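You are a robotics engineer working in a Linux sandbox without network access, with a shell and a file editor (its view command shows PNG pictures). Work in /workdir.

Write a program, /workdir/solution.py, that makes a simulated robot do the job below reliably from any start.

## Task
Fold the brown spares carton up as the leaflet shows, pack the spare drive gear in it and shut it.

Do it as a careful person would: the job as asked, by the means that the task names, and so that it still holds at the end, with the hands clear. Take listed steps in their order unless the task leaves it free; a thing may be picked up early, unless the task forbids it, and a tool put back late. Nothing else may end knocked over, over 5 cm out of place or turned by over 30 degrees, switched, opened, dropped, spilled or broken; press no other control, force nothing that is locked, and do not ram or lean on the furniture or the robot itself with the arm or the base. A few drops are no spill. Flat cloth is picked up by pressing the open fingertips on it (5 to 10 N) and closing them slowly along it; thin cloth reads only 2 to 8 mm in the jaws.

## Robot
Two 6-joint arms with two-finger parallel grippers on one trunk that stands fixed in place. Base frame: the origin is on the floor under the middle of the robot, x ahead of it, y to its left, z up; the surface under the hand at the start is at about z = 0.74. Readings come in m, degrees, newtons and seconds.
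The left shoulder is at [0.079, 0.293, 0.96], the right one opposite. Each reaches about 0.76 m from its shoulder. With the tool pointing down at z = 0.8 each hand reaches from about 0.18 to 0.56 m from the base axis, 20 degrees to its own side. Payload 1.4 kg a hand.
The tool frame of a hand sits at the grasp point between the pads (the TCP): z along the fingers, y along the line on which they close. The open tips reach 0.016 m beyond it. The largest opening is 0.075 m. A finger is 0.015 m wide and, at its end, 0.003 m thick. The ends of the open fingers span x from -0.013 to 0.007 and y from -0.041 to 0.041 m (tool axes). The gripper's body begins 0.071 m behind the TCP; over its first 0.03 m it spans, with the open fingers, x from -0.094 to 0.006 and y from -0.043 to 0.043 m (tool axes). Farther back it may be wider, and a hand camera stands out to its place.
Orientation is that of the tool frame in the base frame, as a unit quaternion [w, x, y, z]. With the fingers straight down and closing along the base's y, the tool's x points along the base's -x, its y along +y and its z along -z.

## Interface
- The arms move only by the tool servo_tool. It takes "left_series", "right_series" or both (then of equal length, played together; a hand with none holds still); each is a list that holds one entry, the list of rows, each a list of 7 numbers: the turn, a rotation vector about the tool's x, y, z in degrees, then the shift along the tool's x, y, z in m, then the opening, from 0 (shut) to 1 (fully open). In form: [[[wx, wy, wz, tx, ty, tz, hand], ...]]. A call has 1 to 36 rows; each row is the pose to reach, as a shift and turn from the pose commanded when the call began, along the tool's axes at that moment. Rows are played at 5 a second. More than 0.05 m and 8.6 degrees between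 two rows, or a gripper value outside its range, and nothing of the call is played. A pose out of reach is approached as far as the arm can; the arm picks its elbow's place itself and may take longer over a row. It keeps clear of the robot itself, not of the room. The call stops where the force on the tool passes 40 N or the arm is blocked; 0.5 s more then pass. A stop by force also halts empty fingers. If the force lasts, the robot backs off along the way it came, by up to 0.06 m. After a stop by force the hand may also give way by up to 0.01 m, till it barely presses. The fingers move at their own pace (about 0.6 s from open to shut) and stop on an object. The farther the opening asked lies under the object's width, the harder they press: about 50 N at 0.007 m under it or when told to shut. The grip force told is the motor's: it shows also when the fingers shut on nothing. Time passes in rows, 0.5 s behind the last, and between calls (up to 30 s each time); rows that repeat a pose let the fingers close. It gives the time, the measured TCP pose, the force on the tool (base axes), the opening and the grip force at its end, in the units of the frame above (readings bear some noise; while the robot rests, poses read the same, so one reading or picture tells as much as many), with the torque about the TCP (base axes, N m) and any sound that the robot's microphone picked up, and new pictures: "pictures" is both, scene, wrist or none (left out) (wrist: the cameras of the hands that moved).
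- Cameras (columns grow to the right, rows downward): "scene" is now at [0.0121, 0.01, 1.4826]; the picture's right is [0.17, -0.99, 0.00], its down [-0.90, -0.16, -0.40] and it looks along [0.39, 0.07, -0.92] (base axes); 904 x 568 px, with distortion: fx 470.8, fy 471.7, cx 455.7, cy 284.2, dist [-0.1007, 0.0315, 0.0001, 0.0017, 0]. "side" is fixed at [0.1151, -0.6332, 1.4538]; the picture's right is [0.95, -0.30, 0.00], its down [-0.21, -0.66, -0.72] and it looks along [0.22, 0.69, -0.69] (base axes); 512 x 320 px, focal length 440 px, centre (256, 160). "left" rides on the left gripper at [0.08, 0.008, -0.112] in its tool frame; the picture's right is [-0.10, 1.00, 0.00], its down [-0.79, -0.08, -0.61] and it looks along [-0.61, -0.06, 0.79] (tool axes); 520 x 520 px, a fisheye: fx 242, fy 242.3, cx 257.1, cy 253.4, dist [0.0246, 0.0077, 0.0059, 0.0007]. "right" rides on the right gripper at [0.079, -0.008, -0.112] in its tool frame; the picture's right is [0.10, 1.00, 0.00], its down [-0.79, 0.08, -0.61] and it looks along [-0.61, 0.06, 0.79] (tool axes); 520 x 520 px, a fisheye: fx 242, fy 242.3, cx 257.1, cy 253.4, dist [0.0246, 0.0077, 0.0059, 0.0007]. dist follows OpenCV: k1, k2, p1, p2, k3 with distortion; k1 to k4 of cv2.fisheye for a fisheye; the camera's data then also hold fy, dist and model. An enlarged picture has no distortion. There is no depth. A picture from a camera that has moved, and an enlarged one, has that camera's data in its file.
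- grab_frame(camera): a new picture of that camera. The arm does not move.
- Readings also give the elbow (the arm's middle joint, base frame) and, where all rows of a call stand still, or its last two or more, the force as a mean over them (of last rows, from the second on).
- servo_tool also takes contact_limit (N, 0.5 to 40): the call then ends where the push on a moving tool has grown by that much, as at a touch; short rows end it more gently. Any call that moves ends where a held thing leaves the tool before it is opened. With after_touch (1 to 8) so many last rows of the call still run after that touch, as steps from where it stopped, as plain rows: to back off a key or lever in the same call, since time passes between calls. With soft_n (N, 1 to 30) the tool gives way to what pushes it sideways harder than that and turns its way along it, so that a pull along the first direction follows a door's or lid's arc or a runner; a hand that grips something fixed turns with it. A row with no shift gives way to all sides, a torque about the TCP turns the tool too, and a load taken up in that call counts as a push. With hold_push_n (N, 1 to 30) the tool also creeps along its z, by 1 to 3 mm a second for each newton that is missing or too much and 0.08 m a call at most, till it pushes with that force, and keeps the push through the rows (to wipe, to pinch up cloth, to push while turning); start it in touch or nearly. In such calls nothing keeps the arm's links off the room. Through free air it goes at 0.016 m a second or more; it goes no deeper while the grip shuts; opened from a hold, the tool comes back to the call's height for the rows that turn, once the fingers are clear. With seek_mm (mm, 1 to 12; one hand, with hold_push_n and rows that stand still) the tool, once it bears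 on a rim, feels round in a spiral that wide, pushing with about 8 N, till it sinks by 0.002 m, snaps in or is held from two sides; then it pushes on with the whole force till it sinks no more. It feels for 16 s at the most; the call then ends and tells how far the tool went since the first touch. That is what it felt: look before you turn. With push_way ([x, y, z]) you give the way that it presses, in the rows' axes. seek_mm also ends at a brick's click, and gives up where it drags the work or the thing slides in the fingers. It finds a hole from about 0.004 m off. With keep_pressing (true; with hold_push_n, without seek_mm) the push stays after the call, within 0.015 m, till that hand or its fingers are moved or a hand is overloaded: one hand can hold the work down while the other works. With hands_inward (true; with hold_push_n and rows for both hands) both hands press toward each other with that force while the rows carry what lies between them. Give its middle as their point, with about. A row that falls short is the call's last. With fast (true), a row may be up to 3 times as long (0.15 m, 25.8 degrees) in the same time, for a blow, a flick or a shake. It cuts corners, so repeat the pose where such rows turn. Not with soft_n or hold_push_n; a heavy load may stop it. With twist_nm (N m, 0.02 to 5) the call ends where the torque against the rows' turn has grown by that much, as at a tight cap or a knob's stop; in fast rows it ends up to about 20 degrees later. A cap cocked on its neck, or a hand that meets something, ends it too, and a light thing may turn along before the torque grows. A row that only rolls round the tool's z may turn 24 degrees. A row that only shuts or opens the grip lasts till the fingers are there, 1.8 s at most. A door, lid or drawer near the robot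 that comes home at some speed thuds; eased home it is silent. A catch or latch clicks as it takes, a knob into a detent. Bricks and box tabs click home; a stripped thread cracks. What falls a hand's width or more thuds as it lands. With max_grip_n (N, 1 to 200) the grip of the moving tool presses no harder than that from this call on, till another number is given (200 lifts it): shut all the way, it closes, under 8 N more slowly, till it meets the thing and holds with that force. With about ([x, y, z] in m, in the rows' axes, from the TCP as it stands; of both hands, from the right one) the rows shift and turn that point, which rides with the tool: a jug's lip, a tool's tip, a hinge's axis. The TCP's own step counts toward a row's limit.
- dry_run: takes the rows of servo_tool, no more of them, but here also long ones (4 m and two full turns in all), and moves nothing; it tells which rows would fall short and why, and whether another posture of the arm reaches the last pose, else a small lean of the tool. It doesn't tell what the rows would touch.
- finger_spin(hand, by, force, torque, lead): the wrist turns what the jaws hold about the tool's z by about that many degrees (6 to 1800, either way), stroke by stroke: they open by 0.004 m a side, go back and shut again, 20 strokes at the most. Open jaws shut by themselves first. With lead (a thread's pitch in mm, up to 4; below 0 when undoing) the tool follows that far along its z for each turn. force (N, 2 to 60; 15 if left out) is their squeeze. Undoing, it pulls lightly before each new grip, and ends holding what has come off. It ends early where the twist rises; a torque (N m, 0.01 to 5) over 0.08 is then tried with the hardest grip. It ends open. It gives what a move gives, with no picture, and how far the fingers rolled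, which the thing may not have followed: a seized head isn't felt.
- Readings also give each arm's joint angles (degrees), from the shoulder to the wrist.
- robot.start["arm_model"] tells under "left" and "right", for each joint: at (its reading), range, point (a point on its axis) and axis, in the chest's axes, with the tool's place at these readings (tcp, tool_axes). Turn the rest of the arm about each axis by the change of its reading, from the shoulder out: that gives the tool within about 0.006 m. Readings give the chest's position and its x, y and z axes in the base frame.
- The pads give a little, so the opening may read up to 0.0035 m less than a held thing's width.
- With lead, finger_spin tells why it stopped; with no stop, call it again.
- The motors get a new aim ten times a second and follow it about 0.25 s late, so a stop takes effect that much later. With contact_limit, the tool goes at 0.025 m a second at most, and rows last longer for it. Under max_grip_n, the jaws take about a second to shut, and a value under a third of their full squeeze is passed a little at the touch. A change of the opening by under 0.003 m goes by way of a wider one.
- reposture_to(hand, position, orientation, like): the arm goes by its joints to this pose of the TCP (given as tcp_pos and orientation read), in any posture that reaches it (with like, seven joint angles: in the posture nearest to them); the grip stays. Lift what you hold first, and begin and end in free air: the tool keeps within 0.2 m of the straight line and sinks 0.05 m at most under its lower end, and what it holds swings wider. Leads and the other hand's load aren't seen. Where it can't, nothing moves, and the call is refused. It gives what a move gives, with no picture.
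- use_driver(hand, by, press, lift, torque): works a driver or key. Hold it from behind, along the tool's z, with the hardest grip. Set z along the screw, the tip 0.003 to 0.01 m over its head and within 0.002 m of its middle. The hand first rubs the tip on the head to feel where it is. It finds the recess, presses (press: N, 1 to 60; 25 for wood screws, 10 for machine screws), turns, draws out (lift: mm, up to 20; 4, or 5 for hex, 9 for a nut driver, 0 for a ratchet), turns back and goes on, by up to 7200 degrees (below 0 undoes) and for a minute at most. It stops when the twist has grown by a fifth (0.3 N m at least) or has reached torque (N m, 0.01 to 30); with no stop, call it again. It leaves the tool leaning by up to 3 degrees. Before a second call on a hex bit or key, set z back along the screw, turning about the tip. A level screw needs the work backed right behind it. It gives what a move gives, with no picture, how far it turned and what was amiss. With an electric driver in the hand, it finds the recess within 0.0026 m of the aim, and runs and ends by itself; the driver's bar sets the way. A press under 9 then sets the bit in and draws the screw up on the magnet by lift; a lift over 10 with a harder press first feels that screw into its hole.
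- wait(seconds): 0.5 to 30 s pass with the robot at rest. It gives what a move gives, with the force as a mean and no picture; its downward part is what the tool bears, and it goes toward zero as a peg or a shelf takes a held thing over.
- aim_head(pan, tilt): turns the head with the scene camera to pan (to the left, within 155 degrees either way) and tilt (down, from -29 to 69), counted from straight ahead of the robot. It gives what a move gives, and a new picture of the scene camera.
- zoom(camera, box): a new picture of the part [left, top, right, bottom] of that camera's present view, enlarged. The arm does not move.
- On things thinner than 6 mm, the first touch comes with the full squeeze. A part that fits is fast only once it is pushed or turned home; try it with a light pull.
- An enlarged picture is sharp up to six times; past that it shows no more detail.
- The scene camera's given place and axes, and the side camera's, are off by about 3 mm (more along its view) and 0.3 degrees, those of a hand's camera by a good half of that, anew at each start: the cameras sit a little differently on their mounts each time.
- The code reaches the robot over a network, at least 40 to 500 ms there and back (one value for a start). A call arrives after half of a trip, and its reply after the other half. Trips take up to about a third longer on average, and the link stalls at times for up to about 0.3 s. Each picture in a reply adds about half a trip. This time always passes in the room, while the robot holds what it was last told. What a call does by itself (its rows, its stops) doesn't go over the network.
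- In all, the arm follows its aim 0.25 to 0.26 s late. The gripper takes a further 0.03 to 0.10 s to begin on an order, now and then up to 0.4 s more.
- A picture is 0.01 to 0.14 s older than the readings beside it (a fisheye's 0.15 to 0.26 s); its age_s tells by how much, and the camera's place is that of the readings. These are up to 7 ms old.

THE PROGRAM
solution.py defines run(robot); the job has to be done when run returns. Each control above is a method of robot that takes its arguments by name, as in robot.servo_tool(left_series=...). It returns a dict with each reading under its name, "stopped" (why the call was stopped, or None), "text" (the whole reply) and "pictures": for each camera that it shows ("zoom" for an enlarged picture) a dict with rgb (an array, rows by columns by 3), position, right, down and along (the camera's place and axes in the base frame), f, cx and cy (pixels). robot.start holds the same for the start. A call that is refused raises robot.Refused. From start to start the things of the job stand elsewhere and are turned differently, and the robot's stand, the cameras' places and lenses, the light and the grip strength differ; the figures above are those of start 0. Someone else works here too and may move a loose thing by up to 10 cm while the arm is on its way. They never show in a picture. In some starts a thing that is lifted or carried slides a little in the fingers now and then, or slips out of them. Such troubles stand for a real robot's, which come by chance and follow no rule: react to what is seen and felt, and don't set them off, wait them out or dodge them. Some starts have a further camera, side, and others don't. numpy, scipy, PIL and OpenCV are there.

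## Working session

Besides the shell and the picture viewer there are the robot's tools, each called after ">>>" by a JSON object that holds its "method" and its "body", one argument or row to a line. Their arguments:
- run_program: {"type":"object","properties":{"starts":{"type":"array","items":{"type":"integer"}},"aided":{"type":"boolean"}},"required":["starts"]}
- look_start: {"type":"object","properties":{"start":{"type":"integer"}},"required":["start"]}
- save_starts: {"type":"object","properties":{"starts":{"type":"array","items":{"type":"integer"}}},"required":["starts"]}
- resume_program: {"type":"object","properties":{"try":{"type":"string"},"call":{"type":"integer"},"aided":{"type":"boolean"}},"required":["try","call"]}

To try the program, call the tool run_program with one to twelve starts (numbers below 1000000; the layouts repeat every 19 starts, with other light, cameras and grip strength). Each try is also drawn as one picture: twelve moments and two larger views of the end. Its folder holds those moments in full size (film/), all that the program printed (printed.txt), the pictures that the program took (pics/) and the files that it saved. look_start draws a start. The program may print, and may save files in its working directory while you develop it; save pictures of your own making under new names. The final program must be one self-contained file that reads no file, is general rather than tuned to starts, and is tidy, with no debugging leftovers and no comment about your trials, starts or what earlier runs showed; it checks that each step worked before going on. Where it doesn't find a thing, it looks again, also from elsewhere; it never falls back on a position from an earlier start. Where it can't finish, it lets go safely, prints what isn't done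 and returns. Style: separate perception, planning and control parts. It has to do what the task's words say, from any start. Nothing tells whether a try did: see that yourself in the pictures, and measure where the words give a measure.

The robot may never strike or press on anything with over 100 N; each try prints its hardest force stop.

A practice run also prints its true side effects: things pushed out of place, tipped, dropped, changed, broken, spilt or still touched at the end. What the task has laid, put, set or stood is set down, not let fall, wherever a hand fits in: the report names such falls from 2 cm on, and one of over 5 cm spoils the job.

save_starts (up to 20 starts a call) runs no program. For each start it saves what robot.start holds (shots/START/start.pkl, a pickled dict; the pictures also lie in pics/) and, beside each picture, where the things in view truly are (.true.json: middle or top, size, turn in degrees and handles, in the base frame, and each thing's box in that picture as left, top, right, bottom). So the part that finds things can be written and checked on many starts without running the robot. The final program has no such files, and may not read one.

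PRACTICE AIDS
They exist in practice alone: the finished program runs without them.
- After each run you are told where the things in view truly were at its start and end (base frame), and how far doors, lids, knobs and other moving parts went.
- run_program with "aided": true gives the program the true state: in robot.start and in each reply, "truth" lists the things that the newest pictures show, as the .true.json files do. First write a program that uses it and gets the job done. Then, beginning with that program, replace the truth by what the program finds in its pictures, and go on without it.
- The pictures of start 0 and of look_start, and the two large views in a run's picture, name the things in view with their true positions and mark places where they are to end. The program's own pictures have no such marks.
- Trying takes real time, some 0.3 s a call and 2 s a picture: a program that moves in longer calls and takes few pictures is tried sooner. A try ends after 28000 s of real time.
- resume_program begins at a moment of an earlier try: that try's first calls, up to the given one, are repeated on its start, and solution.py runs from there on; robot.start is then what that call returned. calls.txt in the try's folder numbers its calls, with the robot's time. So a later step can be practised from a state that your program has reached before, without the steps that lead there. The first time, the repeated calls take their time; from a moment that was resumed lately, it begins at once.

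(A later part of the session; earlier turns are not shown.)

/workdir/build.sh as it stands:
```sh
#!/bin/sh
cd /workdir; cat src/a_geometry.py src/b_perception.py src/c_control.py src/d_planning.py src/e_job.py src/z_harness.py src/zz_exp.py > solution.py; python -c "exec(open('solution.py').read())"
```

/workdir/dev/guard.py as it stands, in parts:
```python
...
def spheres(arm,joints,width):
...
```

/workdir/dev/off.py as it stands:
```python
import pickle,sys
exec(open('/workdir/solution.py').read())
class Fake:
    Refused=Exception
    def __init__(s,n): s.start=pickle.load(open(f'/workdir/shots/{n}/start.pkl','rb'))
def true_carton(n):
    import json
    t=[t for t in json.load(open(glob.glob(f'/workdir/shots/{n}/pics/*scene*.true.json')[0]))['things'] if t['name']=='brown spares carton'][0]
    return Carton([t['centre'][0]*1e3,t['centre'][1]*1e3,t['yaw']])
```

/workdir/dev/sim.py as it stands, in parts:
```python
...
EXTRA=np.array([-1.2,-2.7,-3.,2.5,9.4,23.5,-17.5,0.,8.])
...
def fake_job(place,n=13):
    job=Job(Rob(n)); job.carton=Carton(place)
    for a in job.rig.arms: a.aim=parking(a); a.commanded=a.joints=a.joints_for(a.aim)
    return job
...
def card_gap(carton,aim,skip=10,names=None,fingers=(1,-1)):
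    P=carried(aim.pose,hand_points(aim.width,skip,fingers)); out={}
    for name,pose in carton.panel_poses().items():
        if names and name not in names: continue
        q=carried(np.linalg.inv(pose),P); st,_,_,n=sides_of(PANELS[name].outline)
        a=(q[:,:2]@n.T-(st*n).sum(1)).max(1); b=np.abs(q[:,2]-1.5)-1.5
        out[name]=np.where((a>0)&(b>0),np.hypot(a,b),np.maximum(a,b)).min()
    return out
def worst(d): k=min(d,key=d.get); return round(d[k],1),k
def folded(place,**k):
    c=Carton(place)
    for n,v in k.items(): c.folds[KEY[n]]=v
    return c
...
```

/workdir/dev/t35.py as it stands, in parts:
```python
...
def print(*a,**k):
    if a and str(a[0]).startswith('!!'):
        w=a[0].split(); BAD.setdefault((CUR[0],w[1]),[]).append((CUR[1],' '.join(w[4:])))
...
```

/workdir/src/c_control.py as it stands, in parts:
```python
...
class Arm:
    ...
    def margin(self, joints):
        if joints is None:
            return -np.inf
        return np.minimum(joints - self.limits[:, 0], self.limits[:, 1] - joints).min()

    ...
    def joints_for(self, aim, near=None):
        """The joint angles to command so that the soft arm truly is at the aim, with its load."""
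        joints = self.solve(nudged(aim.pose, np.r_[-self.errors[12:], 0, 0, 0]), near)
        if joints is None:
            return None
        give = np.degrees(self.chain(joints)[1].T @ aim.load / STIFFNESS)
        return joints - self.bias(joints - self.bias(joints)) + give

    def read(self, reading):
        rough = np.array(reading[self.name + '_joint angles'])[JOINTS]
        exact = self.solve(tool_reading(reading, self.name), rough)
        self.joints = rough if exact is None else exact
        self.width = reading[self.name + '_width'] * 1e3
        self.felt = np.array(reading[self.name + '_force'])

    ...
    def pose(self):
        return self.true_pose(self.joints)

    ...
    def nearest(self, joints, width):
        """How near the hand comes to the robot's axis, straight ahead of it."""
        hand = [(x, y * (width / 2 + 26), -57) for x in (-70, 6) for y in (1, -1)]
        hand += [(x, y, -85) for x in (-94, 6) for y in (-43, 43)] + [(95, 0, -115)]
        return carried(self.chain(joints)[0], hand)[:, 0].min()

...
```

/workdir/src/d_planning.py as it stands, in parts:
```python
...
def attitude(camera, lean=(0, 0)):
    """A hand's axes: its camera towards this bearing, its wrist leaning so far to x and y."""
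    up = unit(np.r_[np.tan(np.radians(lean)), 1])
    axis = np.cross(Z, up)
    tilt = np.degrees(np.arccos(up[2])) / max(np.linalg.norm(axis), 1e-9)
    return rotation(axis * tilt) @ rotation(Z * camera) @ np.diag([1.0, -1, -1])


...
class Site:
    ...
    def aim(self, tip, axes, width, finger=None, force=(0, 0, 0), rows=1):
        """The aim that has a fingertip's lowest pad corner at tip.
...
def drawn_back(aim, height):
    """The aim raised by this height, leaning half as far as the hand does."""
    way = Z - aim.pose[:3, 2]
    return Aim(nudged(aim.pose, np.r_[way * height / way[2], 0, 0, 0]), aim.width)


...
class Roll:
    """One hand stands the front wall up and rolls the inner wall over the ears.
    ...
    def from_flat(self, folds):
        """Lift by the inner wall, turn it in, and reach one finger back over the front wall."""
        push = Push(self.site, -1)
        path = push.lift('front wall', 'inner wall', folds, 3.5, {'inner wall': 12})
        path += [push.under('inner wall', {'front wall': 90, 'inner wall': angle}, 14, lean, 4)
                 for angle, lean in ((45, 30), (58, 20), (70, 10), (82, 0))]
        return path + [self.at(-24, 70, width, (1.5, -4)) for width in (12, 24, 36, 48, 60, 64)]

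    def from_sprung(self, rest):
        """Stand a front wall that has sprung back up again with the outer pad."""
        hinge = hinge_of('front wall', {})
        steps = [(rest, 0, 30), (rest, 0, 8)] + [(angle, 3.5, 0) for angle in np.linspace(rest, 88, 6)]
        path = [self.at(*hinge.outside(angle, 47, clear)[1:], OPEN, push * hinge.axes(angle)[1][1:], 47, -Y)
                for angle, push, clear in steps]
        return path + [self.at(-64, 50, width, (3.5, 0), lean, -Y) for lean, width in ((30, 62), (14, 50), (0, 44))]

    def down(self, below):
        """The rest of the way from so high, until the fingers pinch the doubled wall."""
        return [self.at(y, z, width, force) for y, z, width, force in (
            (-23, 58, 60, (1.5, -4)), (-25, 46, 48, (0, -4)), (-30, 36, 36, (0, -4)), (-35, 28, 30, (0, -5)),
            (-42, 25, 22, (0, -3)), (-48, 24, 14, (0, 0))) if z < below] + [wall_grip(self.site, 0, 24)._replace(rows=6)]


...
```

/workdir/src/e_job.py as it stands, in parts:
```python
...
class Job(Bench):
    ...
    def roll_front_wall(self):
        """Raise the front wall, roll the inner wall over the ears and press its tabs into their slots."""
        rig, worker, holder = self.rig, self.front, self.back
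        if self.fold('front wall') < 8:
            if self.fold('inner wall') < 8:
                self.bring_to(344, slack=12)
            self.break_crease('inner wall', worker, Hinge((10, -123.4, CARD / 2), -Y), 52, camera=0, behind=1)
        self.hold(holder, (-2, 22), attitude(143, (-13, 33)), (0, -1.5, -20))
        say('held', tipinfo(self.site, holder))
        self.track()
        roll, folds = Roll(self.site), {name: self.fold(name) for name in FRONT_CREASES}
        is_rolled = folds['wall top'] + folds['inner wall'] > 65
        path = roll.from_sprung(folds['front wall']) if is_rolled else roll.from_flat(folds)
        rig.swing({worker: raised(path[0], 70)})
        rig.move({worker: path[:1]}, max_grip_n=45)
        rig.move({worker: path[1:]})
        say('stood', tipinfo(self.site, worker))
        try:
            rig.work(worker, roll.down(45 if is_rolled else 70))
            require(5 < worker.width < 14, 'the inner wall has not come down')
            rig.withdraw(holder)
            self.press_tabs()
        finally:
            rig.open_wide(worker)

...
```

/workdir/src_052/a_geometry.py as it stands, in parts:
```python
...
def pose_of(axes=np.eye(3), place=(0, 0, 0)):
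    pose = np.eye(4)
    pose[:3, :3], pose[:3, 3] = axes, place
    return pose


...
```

```bash
cd /workdir; cat > dev/t43.py <<'E'
exec(open('/workdir/dev/sim.py').read())
rng=np.random.default_rng(int(sys.argv[1])); xw=float(sys.argv[2]); places=eval(sys.argv[3])
names=[('back ear',1),('back ear',-1),('side',1),('side',-1),('front ear',1),('front ear',-1)]
S_=[]
for place in places:
    job=fake_job(place); site=job.site; W,H=job.front,job.back
    cs=[folded(place,LS=a,RS=a,LFE=88,RFE=88,LBE=b,RBE=b) for a,b in ((81,87),(87,87),(81,80))]
    roll=Roll(site); P=roll.from_flat({'front wall':0,'wall top':0,'inner wall':18})[10:]+roll.down(70)+roll.from_sprung(51)[-5:]
    P=[a._replace(pose=pose_of(place=site.pose[:3,0]*(xw-10))@a.pose) for a in P]; J=[W.joints_for(a) for a in P]
    print('worker margin',min(W.margin(j) for j in J),'near',min(W.nearest(j,a.width) for j,a in zip(J,P)))
    SW=np.concatenate([spheres(W,j,a.width) for j,a in zip(J,P)]); SW[:,3]+=EXTRA[SW[:,4].astype(int)]
    S_.append((site,H,cs,SW))
def ev(v):
    g=[];m=[];near=[]
    for site,H,cs,SW in S_:
      for f in (0,20):
        ha=site.aim((v[0],v[1],3),attitude(v[2],v[3:5]),0,None,(0,0,-f)); j=H.joints_for(ha)
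        if H.margin(j)<0: return -99,
        S=spheres(H,j,0); S[:,3]+=EXTRA[S[:,4].astype(int)]
        g.append((np.linalg.norm(SW[:,None,:3]-S[None,:,:3],axis=2)-SW[:,3:4]-S[None,:,3]).min()); m.append(min(H.margin(j),j[2]-30)); near.append(H.nearest(j,0))
        if not f: a0=ha; m.append(H.margin(H.joints_for(drawn_back(ha,85))))
    c=min(worst(card_gap(c,a0,8,names))[0] for c in cs)
    return min(c*1.5,min(g[1::2])-3,min(g[::2])+5,min(m),min(near)-172,(52-v[1]),(66-abs(v[0])))-.08*np.hypot(*v[3:5]),c,np.round(g),round(min(m)),round(min(near))
lo=np.array([-55,0,-50,-25,0]); hi=np.array([55,42,190,40,42])
R=[]
for i in range(250):
    v=rng.uniform(lo,hi); R.append((ev(v),v))
R.sort(key=lambda r:-r[0][0])
for e,v in R[:3]+[(ev(v),v) for v in np.array([[-2,22,143,-13,33],[15,20,40,3,35.],[20,7,81,17,35]])]:
    for i in range(150):
        w=np.clip(v+rng.normal(size=5)*[4,3,7,3,3]*(1 if i<90 else .4),lo,hi); f=ev(w)
        if f[0]>e[0]: e,v=f,w
    print(xw,places,np.round(v),round(e[0],1),*e[1:])
print('old',ev(np.array([15,20,40,3,35.])),ev(np.array([-2,22,143,-13,33.])))
E
(timeout 550 python dev/t43.py 1 10 "[[344,0,180],[352,-48,180]]" > /tmp/a.txt &  timeout 550 python dev/t43.py 2 10 "[[350,-45,180]]" > /tmp/b.txt; wait); cat /tmp/a.txt /tmp/b.txt
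```

```text
worker margin 35.350301165562016 near 239.49673467648347
worker margin 28.76730326826209 near 247.4999018856139
10.0 [[344, 0, 180], [352, -48, 180]] [-16.  40. -43.   3.   9.] -2.8 -1.4 [ 2. 11.  4.  6.] 42 276
10.0 [[344, 0, 180], [352, -48, 180]] [ 51.  42. -50.   3.   8.] -2.8 -1.4 [-2.  8.  8. 14.] 29 216
10.0 [[344, 0, 180], [352, -48, 180]] [ -6.  36. -15.   4.  12.] -3.1 -1.4 [-6.  2. -4.  2.] 49 247
10.0 [[344, 0, 180], [352, -48, 180]] [  1.  22. 132. -14.  38.] 4.7 5.3 [ 4. 15.  4. 13.] 8 261
10.0 [[344, 0, 180], [352, -48, 180]] [12. 21. 28.  7. 32.] 5.0 5.1 [ 4. 13.  4. 11.] 50 235
10.0 [[344, 0, 180], [352, -48, 180]] [15. 11. 68. 30. 36.] 1.1 3.3 [ 0. 18. -0. 18.] 26 226
old (np.float64(-0.3099726220706458), np.float64(5.0), array([-2.,  7., -2.,  6.]), 51, 250) (np.float64(-3.4428972041003925), np.float64(7.1), array([ 6., 15.,  6., 16.]), -1, 255)
worker margin 29.454412699319413 near 245.49992432378266
10.0 [[350, -45, 180]] [ 3.  9. 25. 15. 36.] 6.5 6.8 [ 5. 13.] 45 232
10.0 [[350, -45, 180]] [  4.  23. 131. -16.  38.] 3.9 4.8 [ 4. 12.] 9 271
10.0 [[350, -45, 180]] [ -8.  28. -39.   5.  11.] -2.9 -1.3 [-2.  6.] 51 265
10.0 [[350, -45, 180]] [ -2.  28. 134. -11.  34.] 5.4 5.5 [ 4. 14.] 9 263
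10.0 [[350, -45, 180]] [ 3. 16. 26. 14. 33.] 6.3 6.3 [ 4. 12.] 45 232
10.0 [[350, -45, 180]] [26. 10. 93. 19. 32.] 4.2 5.2 [ 6. 10.] 31 228
old (np.float64(-0.2975375641990361), np.float64(5.0), array([-2.,  6.]), 51, 257) (np.float64(-2.6890333990636486), np.float64(7.1), array([ 6., 16.]), 0, 261)
```

```bash
cd /workdir; sed -e 's/^for i in range(250):/for i in range(0):/' -e 's/^for e,v in R\[:3\]+.*/for e,v in [(ev(v),v) for v in np.array([[3,9,25,15,36.],[3,16,26,14,33.]])]:/' -e 's/range(150)/range(220)/' dev/t43.py > /tmp/t43b.py; (timeout 550 python /tmp/t43b.py 1 10 "[[344,0,180],[352,-48,180]]" > /tmp/a.txt &  timeout 550 python /tmp/t43b.py 2 10 "[[344,0,180],[344,0,0]]" > /tmp/b.txt; wait); cat /tmp/a.txt /tmp/b.txt
```

```text
worker margin 35.350301165562016 near 239.49673467648347
worker margin 28.76730326826209 near 247.4999018856139
10.0 [[344, 0, 180], [352, -48, 180]] [ 8.  9. 30. 11. 39.] 5.6 5.9 [ 5. 15.  4. 12.] 45 232
10.0 [[344, 0, 180], [352, -48, 180]] [ 4. 15. 39. 12. 40.] 5.3 5.8 [ 6. 17.  6. 15.] 44 241
old (np.float64(-0.3099726220706458), np.float64(5.0), array([-2.,  7., -2.,  6.]), 51, 250) (np.float64(-3.4428972041003925), np.float64(7.1), array([ 6., 15.,  6., 16.]), -1, 255)
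worker margin 35.350301165562016 near 239.49673467648347
worker margin 35.38996046585918 near 239.49683989730977
10.0 [[344, 0, 180], [344, 0, 0]] [ 8. 10. 31. 11. 38.] 6.0 6.1 [ 4. 14.  4. 14.] 49 232
10.0 [[344, 0, 180], [344, 0, 0]] [-1.  3. 11. 12. 33.] 4.3 4.9 [ 2. 14.  3. 14.] 54 227
old (np.float64(-0.016888807312707144), np.float64(5.0), array([-2.,  7., -2.,  7.]), 55, 250) (np.float64(6.060586474029774), np.float64(7.1), array([ 6., 15.,  6., 15.]), 9, 255)
```

```bash
cd /workdir; sed -e 's/^for i in range(250):/for i in range(0):/' -e 's/^for e,v in R\[:3\]+.*/for e,v in [(ev(v),v) for v in np.array(eval(sys.argv[4]),float)]:/' -e 's/range(150)/range(260)/' -e 's/i<90/i<120/' -e 's/c\*1.5,min(g\[1::2\])-3,min(g\[::2\])+5/c*1.5,min(g[1::2])+3,min(g[::2])+12/' -e 's/-.08\*np.hypot/-.03*np.hypot/' dev/t43.py > /tmp/t43b.py; (timeout 570 python /tmp/t43b.py 1 10 "[[344,0,180],[352,-48,180]]" "[[3,9,25,15,36],[8,10,31,11,38]]" > /tmp/a.txt &  timeout 570 python /tmp/t43b.py 2 10 "[[344,0,180],[352,-48,180]]" "[[12,21,28,7,32],[20,7,81,17,35]]" > /tmp/b.txt; wait); cat /tmp/a.txt /tmp/b.txt
```

```text
worker margin 35.350301165562016 near 239.49673467648347
worker margin 28.76730326826209 near 247.4999018856139
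10.0 [[344, 0, 180], [352, -48, 180]] [ 3.  7. 41. 14. 41.] 10.0 7.7 [-1. 12. -0. 10.] 43 241
10.0 [[344, 0, 180], [352, -48, 180]] [ 6.  9. 32. 11. 38.] 10.2 7.6 [ 0. 12.  1. 10.] 46 234
old (np.float64(6.446149915784982), np.float64(5.0), array([-2.,  7., -2.,  6.]), 51, 250) (np.float64(-1.6694824190035726), np.float64(7.1), array([ 6., 15.,  6., 16.]), -1, 255)
worker margin 35.350301165562016 near 239.49673467648347
worker margin 28.76730326826209 near 247.4999018856139
10.0 [[344, 0, 180], [352, -48, 180]] [10. 15. 24.  8. 32.] 9.8 7.2 [-0. 10. -1.  9.] 50 231
10.0 [[344, 0, 180], [352, -48, 180]] [20. 15. 79. 24. 30.] 7.1 6.9 [-3. 11. -4.  6.] 32 228
old (np.float64(6.446149915784982), np.float64(5.0), array([-2.,  7., -2.,  6.]), 51, 250) (np.float64(-1.6694824190035726), np.float64(7.1), array([ 6., 15.,  6., 16.]), -1, 255)
```

```bash
cd /workdir; sed -e 's/^for i in range(250):/for i in range(0):/' -e 's/^for e,v in R\[:3\]+.*/for e,v in [(ev(v),v) for v in np.array(eval(sys.argv[4]),float)]:/' -e 's/range(150)/range(0)/' dev/t43.py > /tmp/t43c.py; python /tmp/t43c.py 1 10 "[[344,0,180],[352,-48,180],[344,0,0]]" "[[8,12,28,10,35],[6,9,32,11,38],[10,15,24,8,32],[7,10,30,10,36]]"
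sed -i 's/self.hold(holder, (-2, 22), attitude(143, (-13, 33)), (0, -1.5, -20))/self.hold(holder, (7, 10), attitude(30, (10, 36)), (0, -1.5, -20))/' src/e_job.py; ./build.sh; python dev/t28.py 2>&1 | head -32
```

```text
worker margin 35.350301165562016 near 239.49673467648347
worker margin 28.76730326826209 near 247.4999018856139
worker margin 35.38996046585918 near 239.49683989730977
10.0 [[344, 0, 180], [352, -48, 180], [344, 0, 0]] [ 8. 12. 28. 10. 35.] 1.4 7.3 [-1. 11.  2.  9.  2. 11.] 48 232
10.0 [[344, 0, 180], [352, -48, 180], [344, 0, 0]] [ 6.  9. 32. 11. 38.] 2.7 7.0 [ 1. 11.  1.  9.  1. 11.] 46 235
10.0 [[344, 0, 180], [352, -48, 180], [344, 0, 0]] [10. 15. 24.  8. 32.] 3.0 6.3 [ 1. 12.  1. 10.  1. 12.] 50 231
10.0 [[344, 0, 180], [352, -48, 180], [344, 0, 0]] [ 7. 10. 30. 10. 36.] 1.0 7.5 [-1.  9.  0.  7.  0.  9.] 48 234
old (np.float64(-0.3099726220706458), np.float64(5.0), array([-2.,  7., -2.,  6., -2.,  7.]), 51, 250) (np.float64(-3.4428972041003925), np.float64(7.1), array([ 6., 15.,  6., 16.,  6., 15.]), -1, 255)
178 raising the far side
178 raising the near side
178 folding the front ears in
178 folding the back ears in
178 raising the front wall and rolling it over
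!! roll_front_wall:1790 rows 44 gap 11(5, 6) body 228 far 411 margin 35 l5
!! work:842 rows 2 gap 18(0, 1) body 226 far 387 margin 40 l4
!! work:842 rows 2 gap 17(5, 6) body 226 far 388 margin 41 l4
!! work:842 rows 2 gap 14(5, 6) body 226 far 391 margin 43 l4
!! work:842 rows 2 gap 14(5, 6) body 226 far 393 margin 45 l4
!! work:842 rows 2 gap 16(5, 6) body 226 far 393 margin 46 l4
!! work:842 rows 2 gap 18(5, 6) body 226 far 393 margin 46 l4
!! work:842 rows 6 gap 20(5, 6) body 226 far 393 margin 46 l4
!! withdraw:867 rows 5 gap 19(5, 1) body 228 far 391 margin 50 r3
!! hold:1559 rows 6 gap 18(1, 1) body 355 far 449 margin 19 r4
!! withdraw:867 rows 4 gap 17(1, 1) body 355 far 446 margin 14 r4
!! roll_front_wall:1790 rows 22 gap 6(0, 1) body 242 far 412 margin 35 l4
!! work:842 rows 2 gap 19(0, 1) body 240 far 405 margin 36 l4
!! work:842 rows 2 gap 19(5, 5) body 240 far 407 margin 38 l4
!! withdraw:867 rows 5 gap 17(5, 1) body 242 far 404 margin 48 r3
!! hold:1559 rows 6 gap 18(1, 1) body 355 far 449 margin 19 r4
!! withdraw:867 rows 4 gap 17(1, 1) body 355 far 446 margin 14 r4
178 raising the back wall
!! lift_back_wall:1845 rows 26 gap 19(5, 0) body 242 far 425 margin 24 r4
178 folding the wings in
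178 folding the flap in
!! fold_flap:1877 rows 14 gap 19(5, 6) body 231 far 390 margin 40 r5
!! fold_flap:1879 rows 12 gap 19(5, 6) body 200 far 375 margin 40 r5
178 packing the gear
178 shutting the lid
2 raising the far side
2 raising the near side
```

```bash
cd /workdir; sed -i 's/self.hold(holder, (7, 10), attitude(30, (10, 36)), (0, -1.5, -20))/self.hold(holder, (8, 12), attitude(28, (10, 35)), (0, -1.5, -20))/' src/e_job.py; ./build.sh; cp -r src src_054
```

```text
(no output)
```

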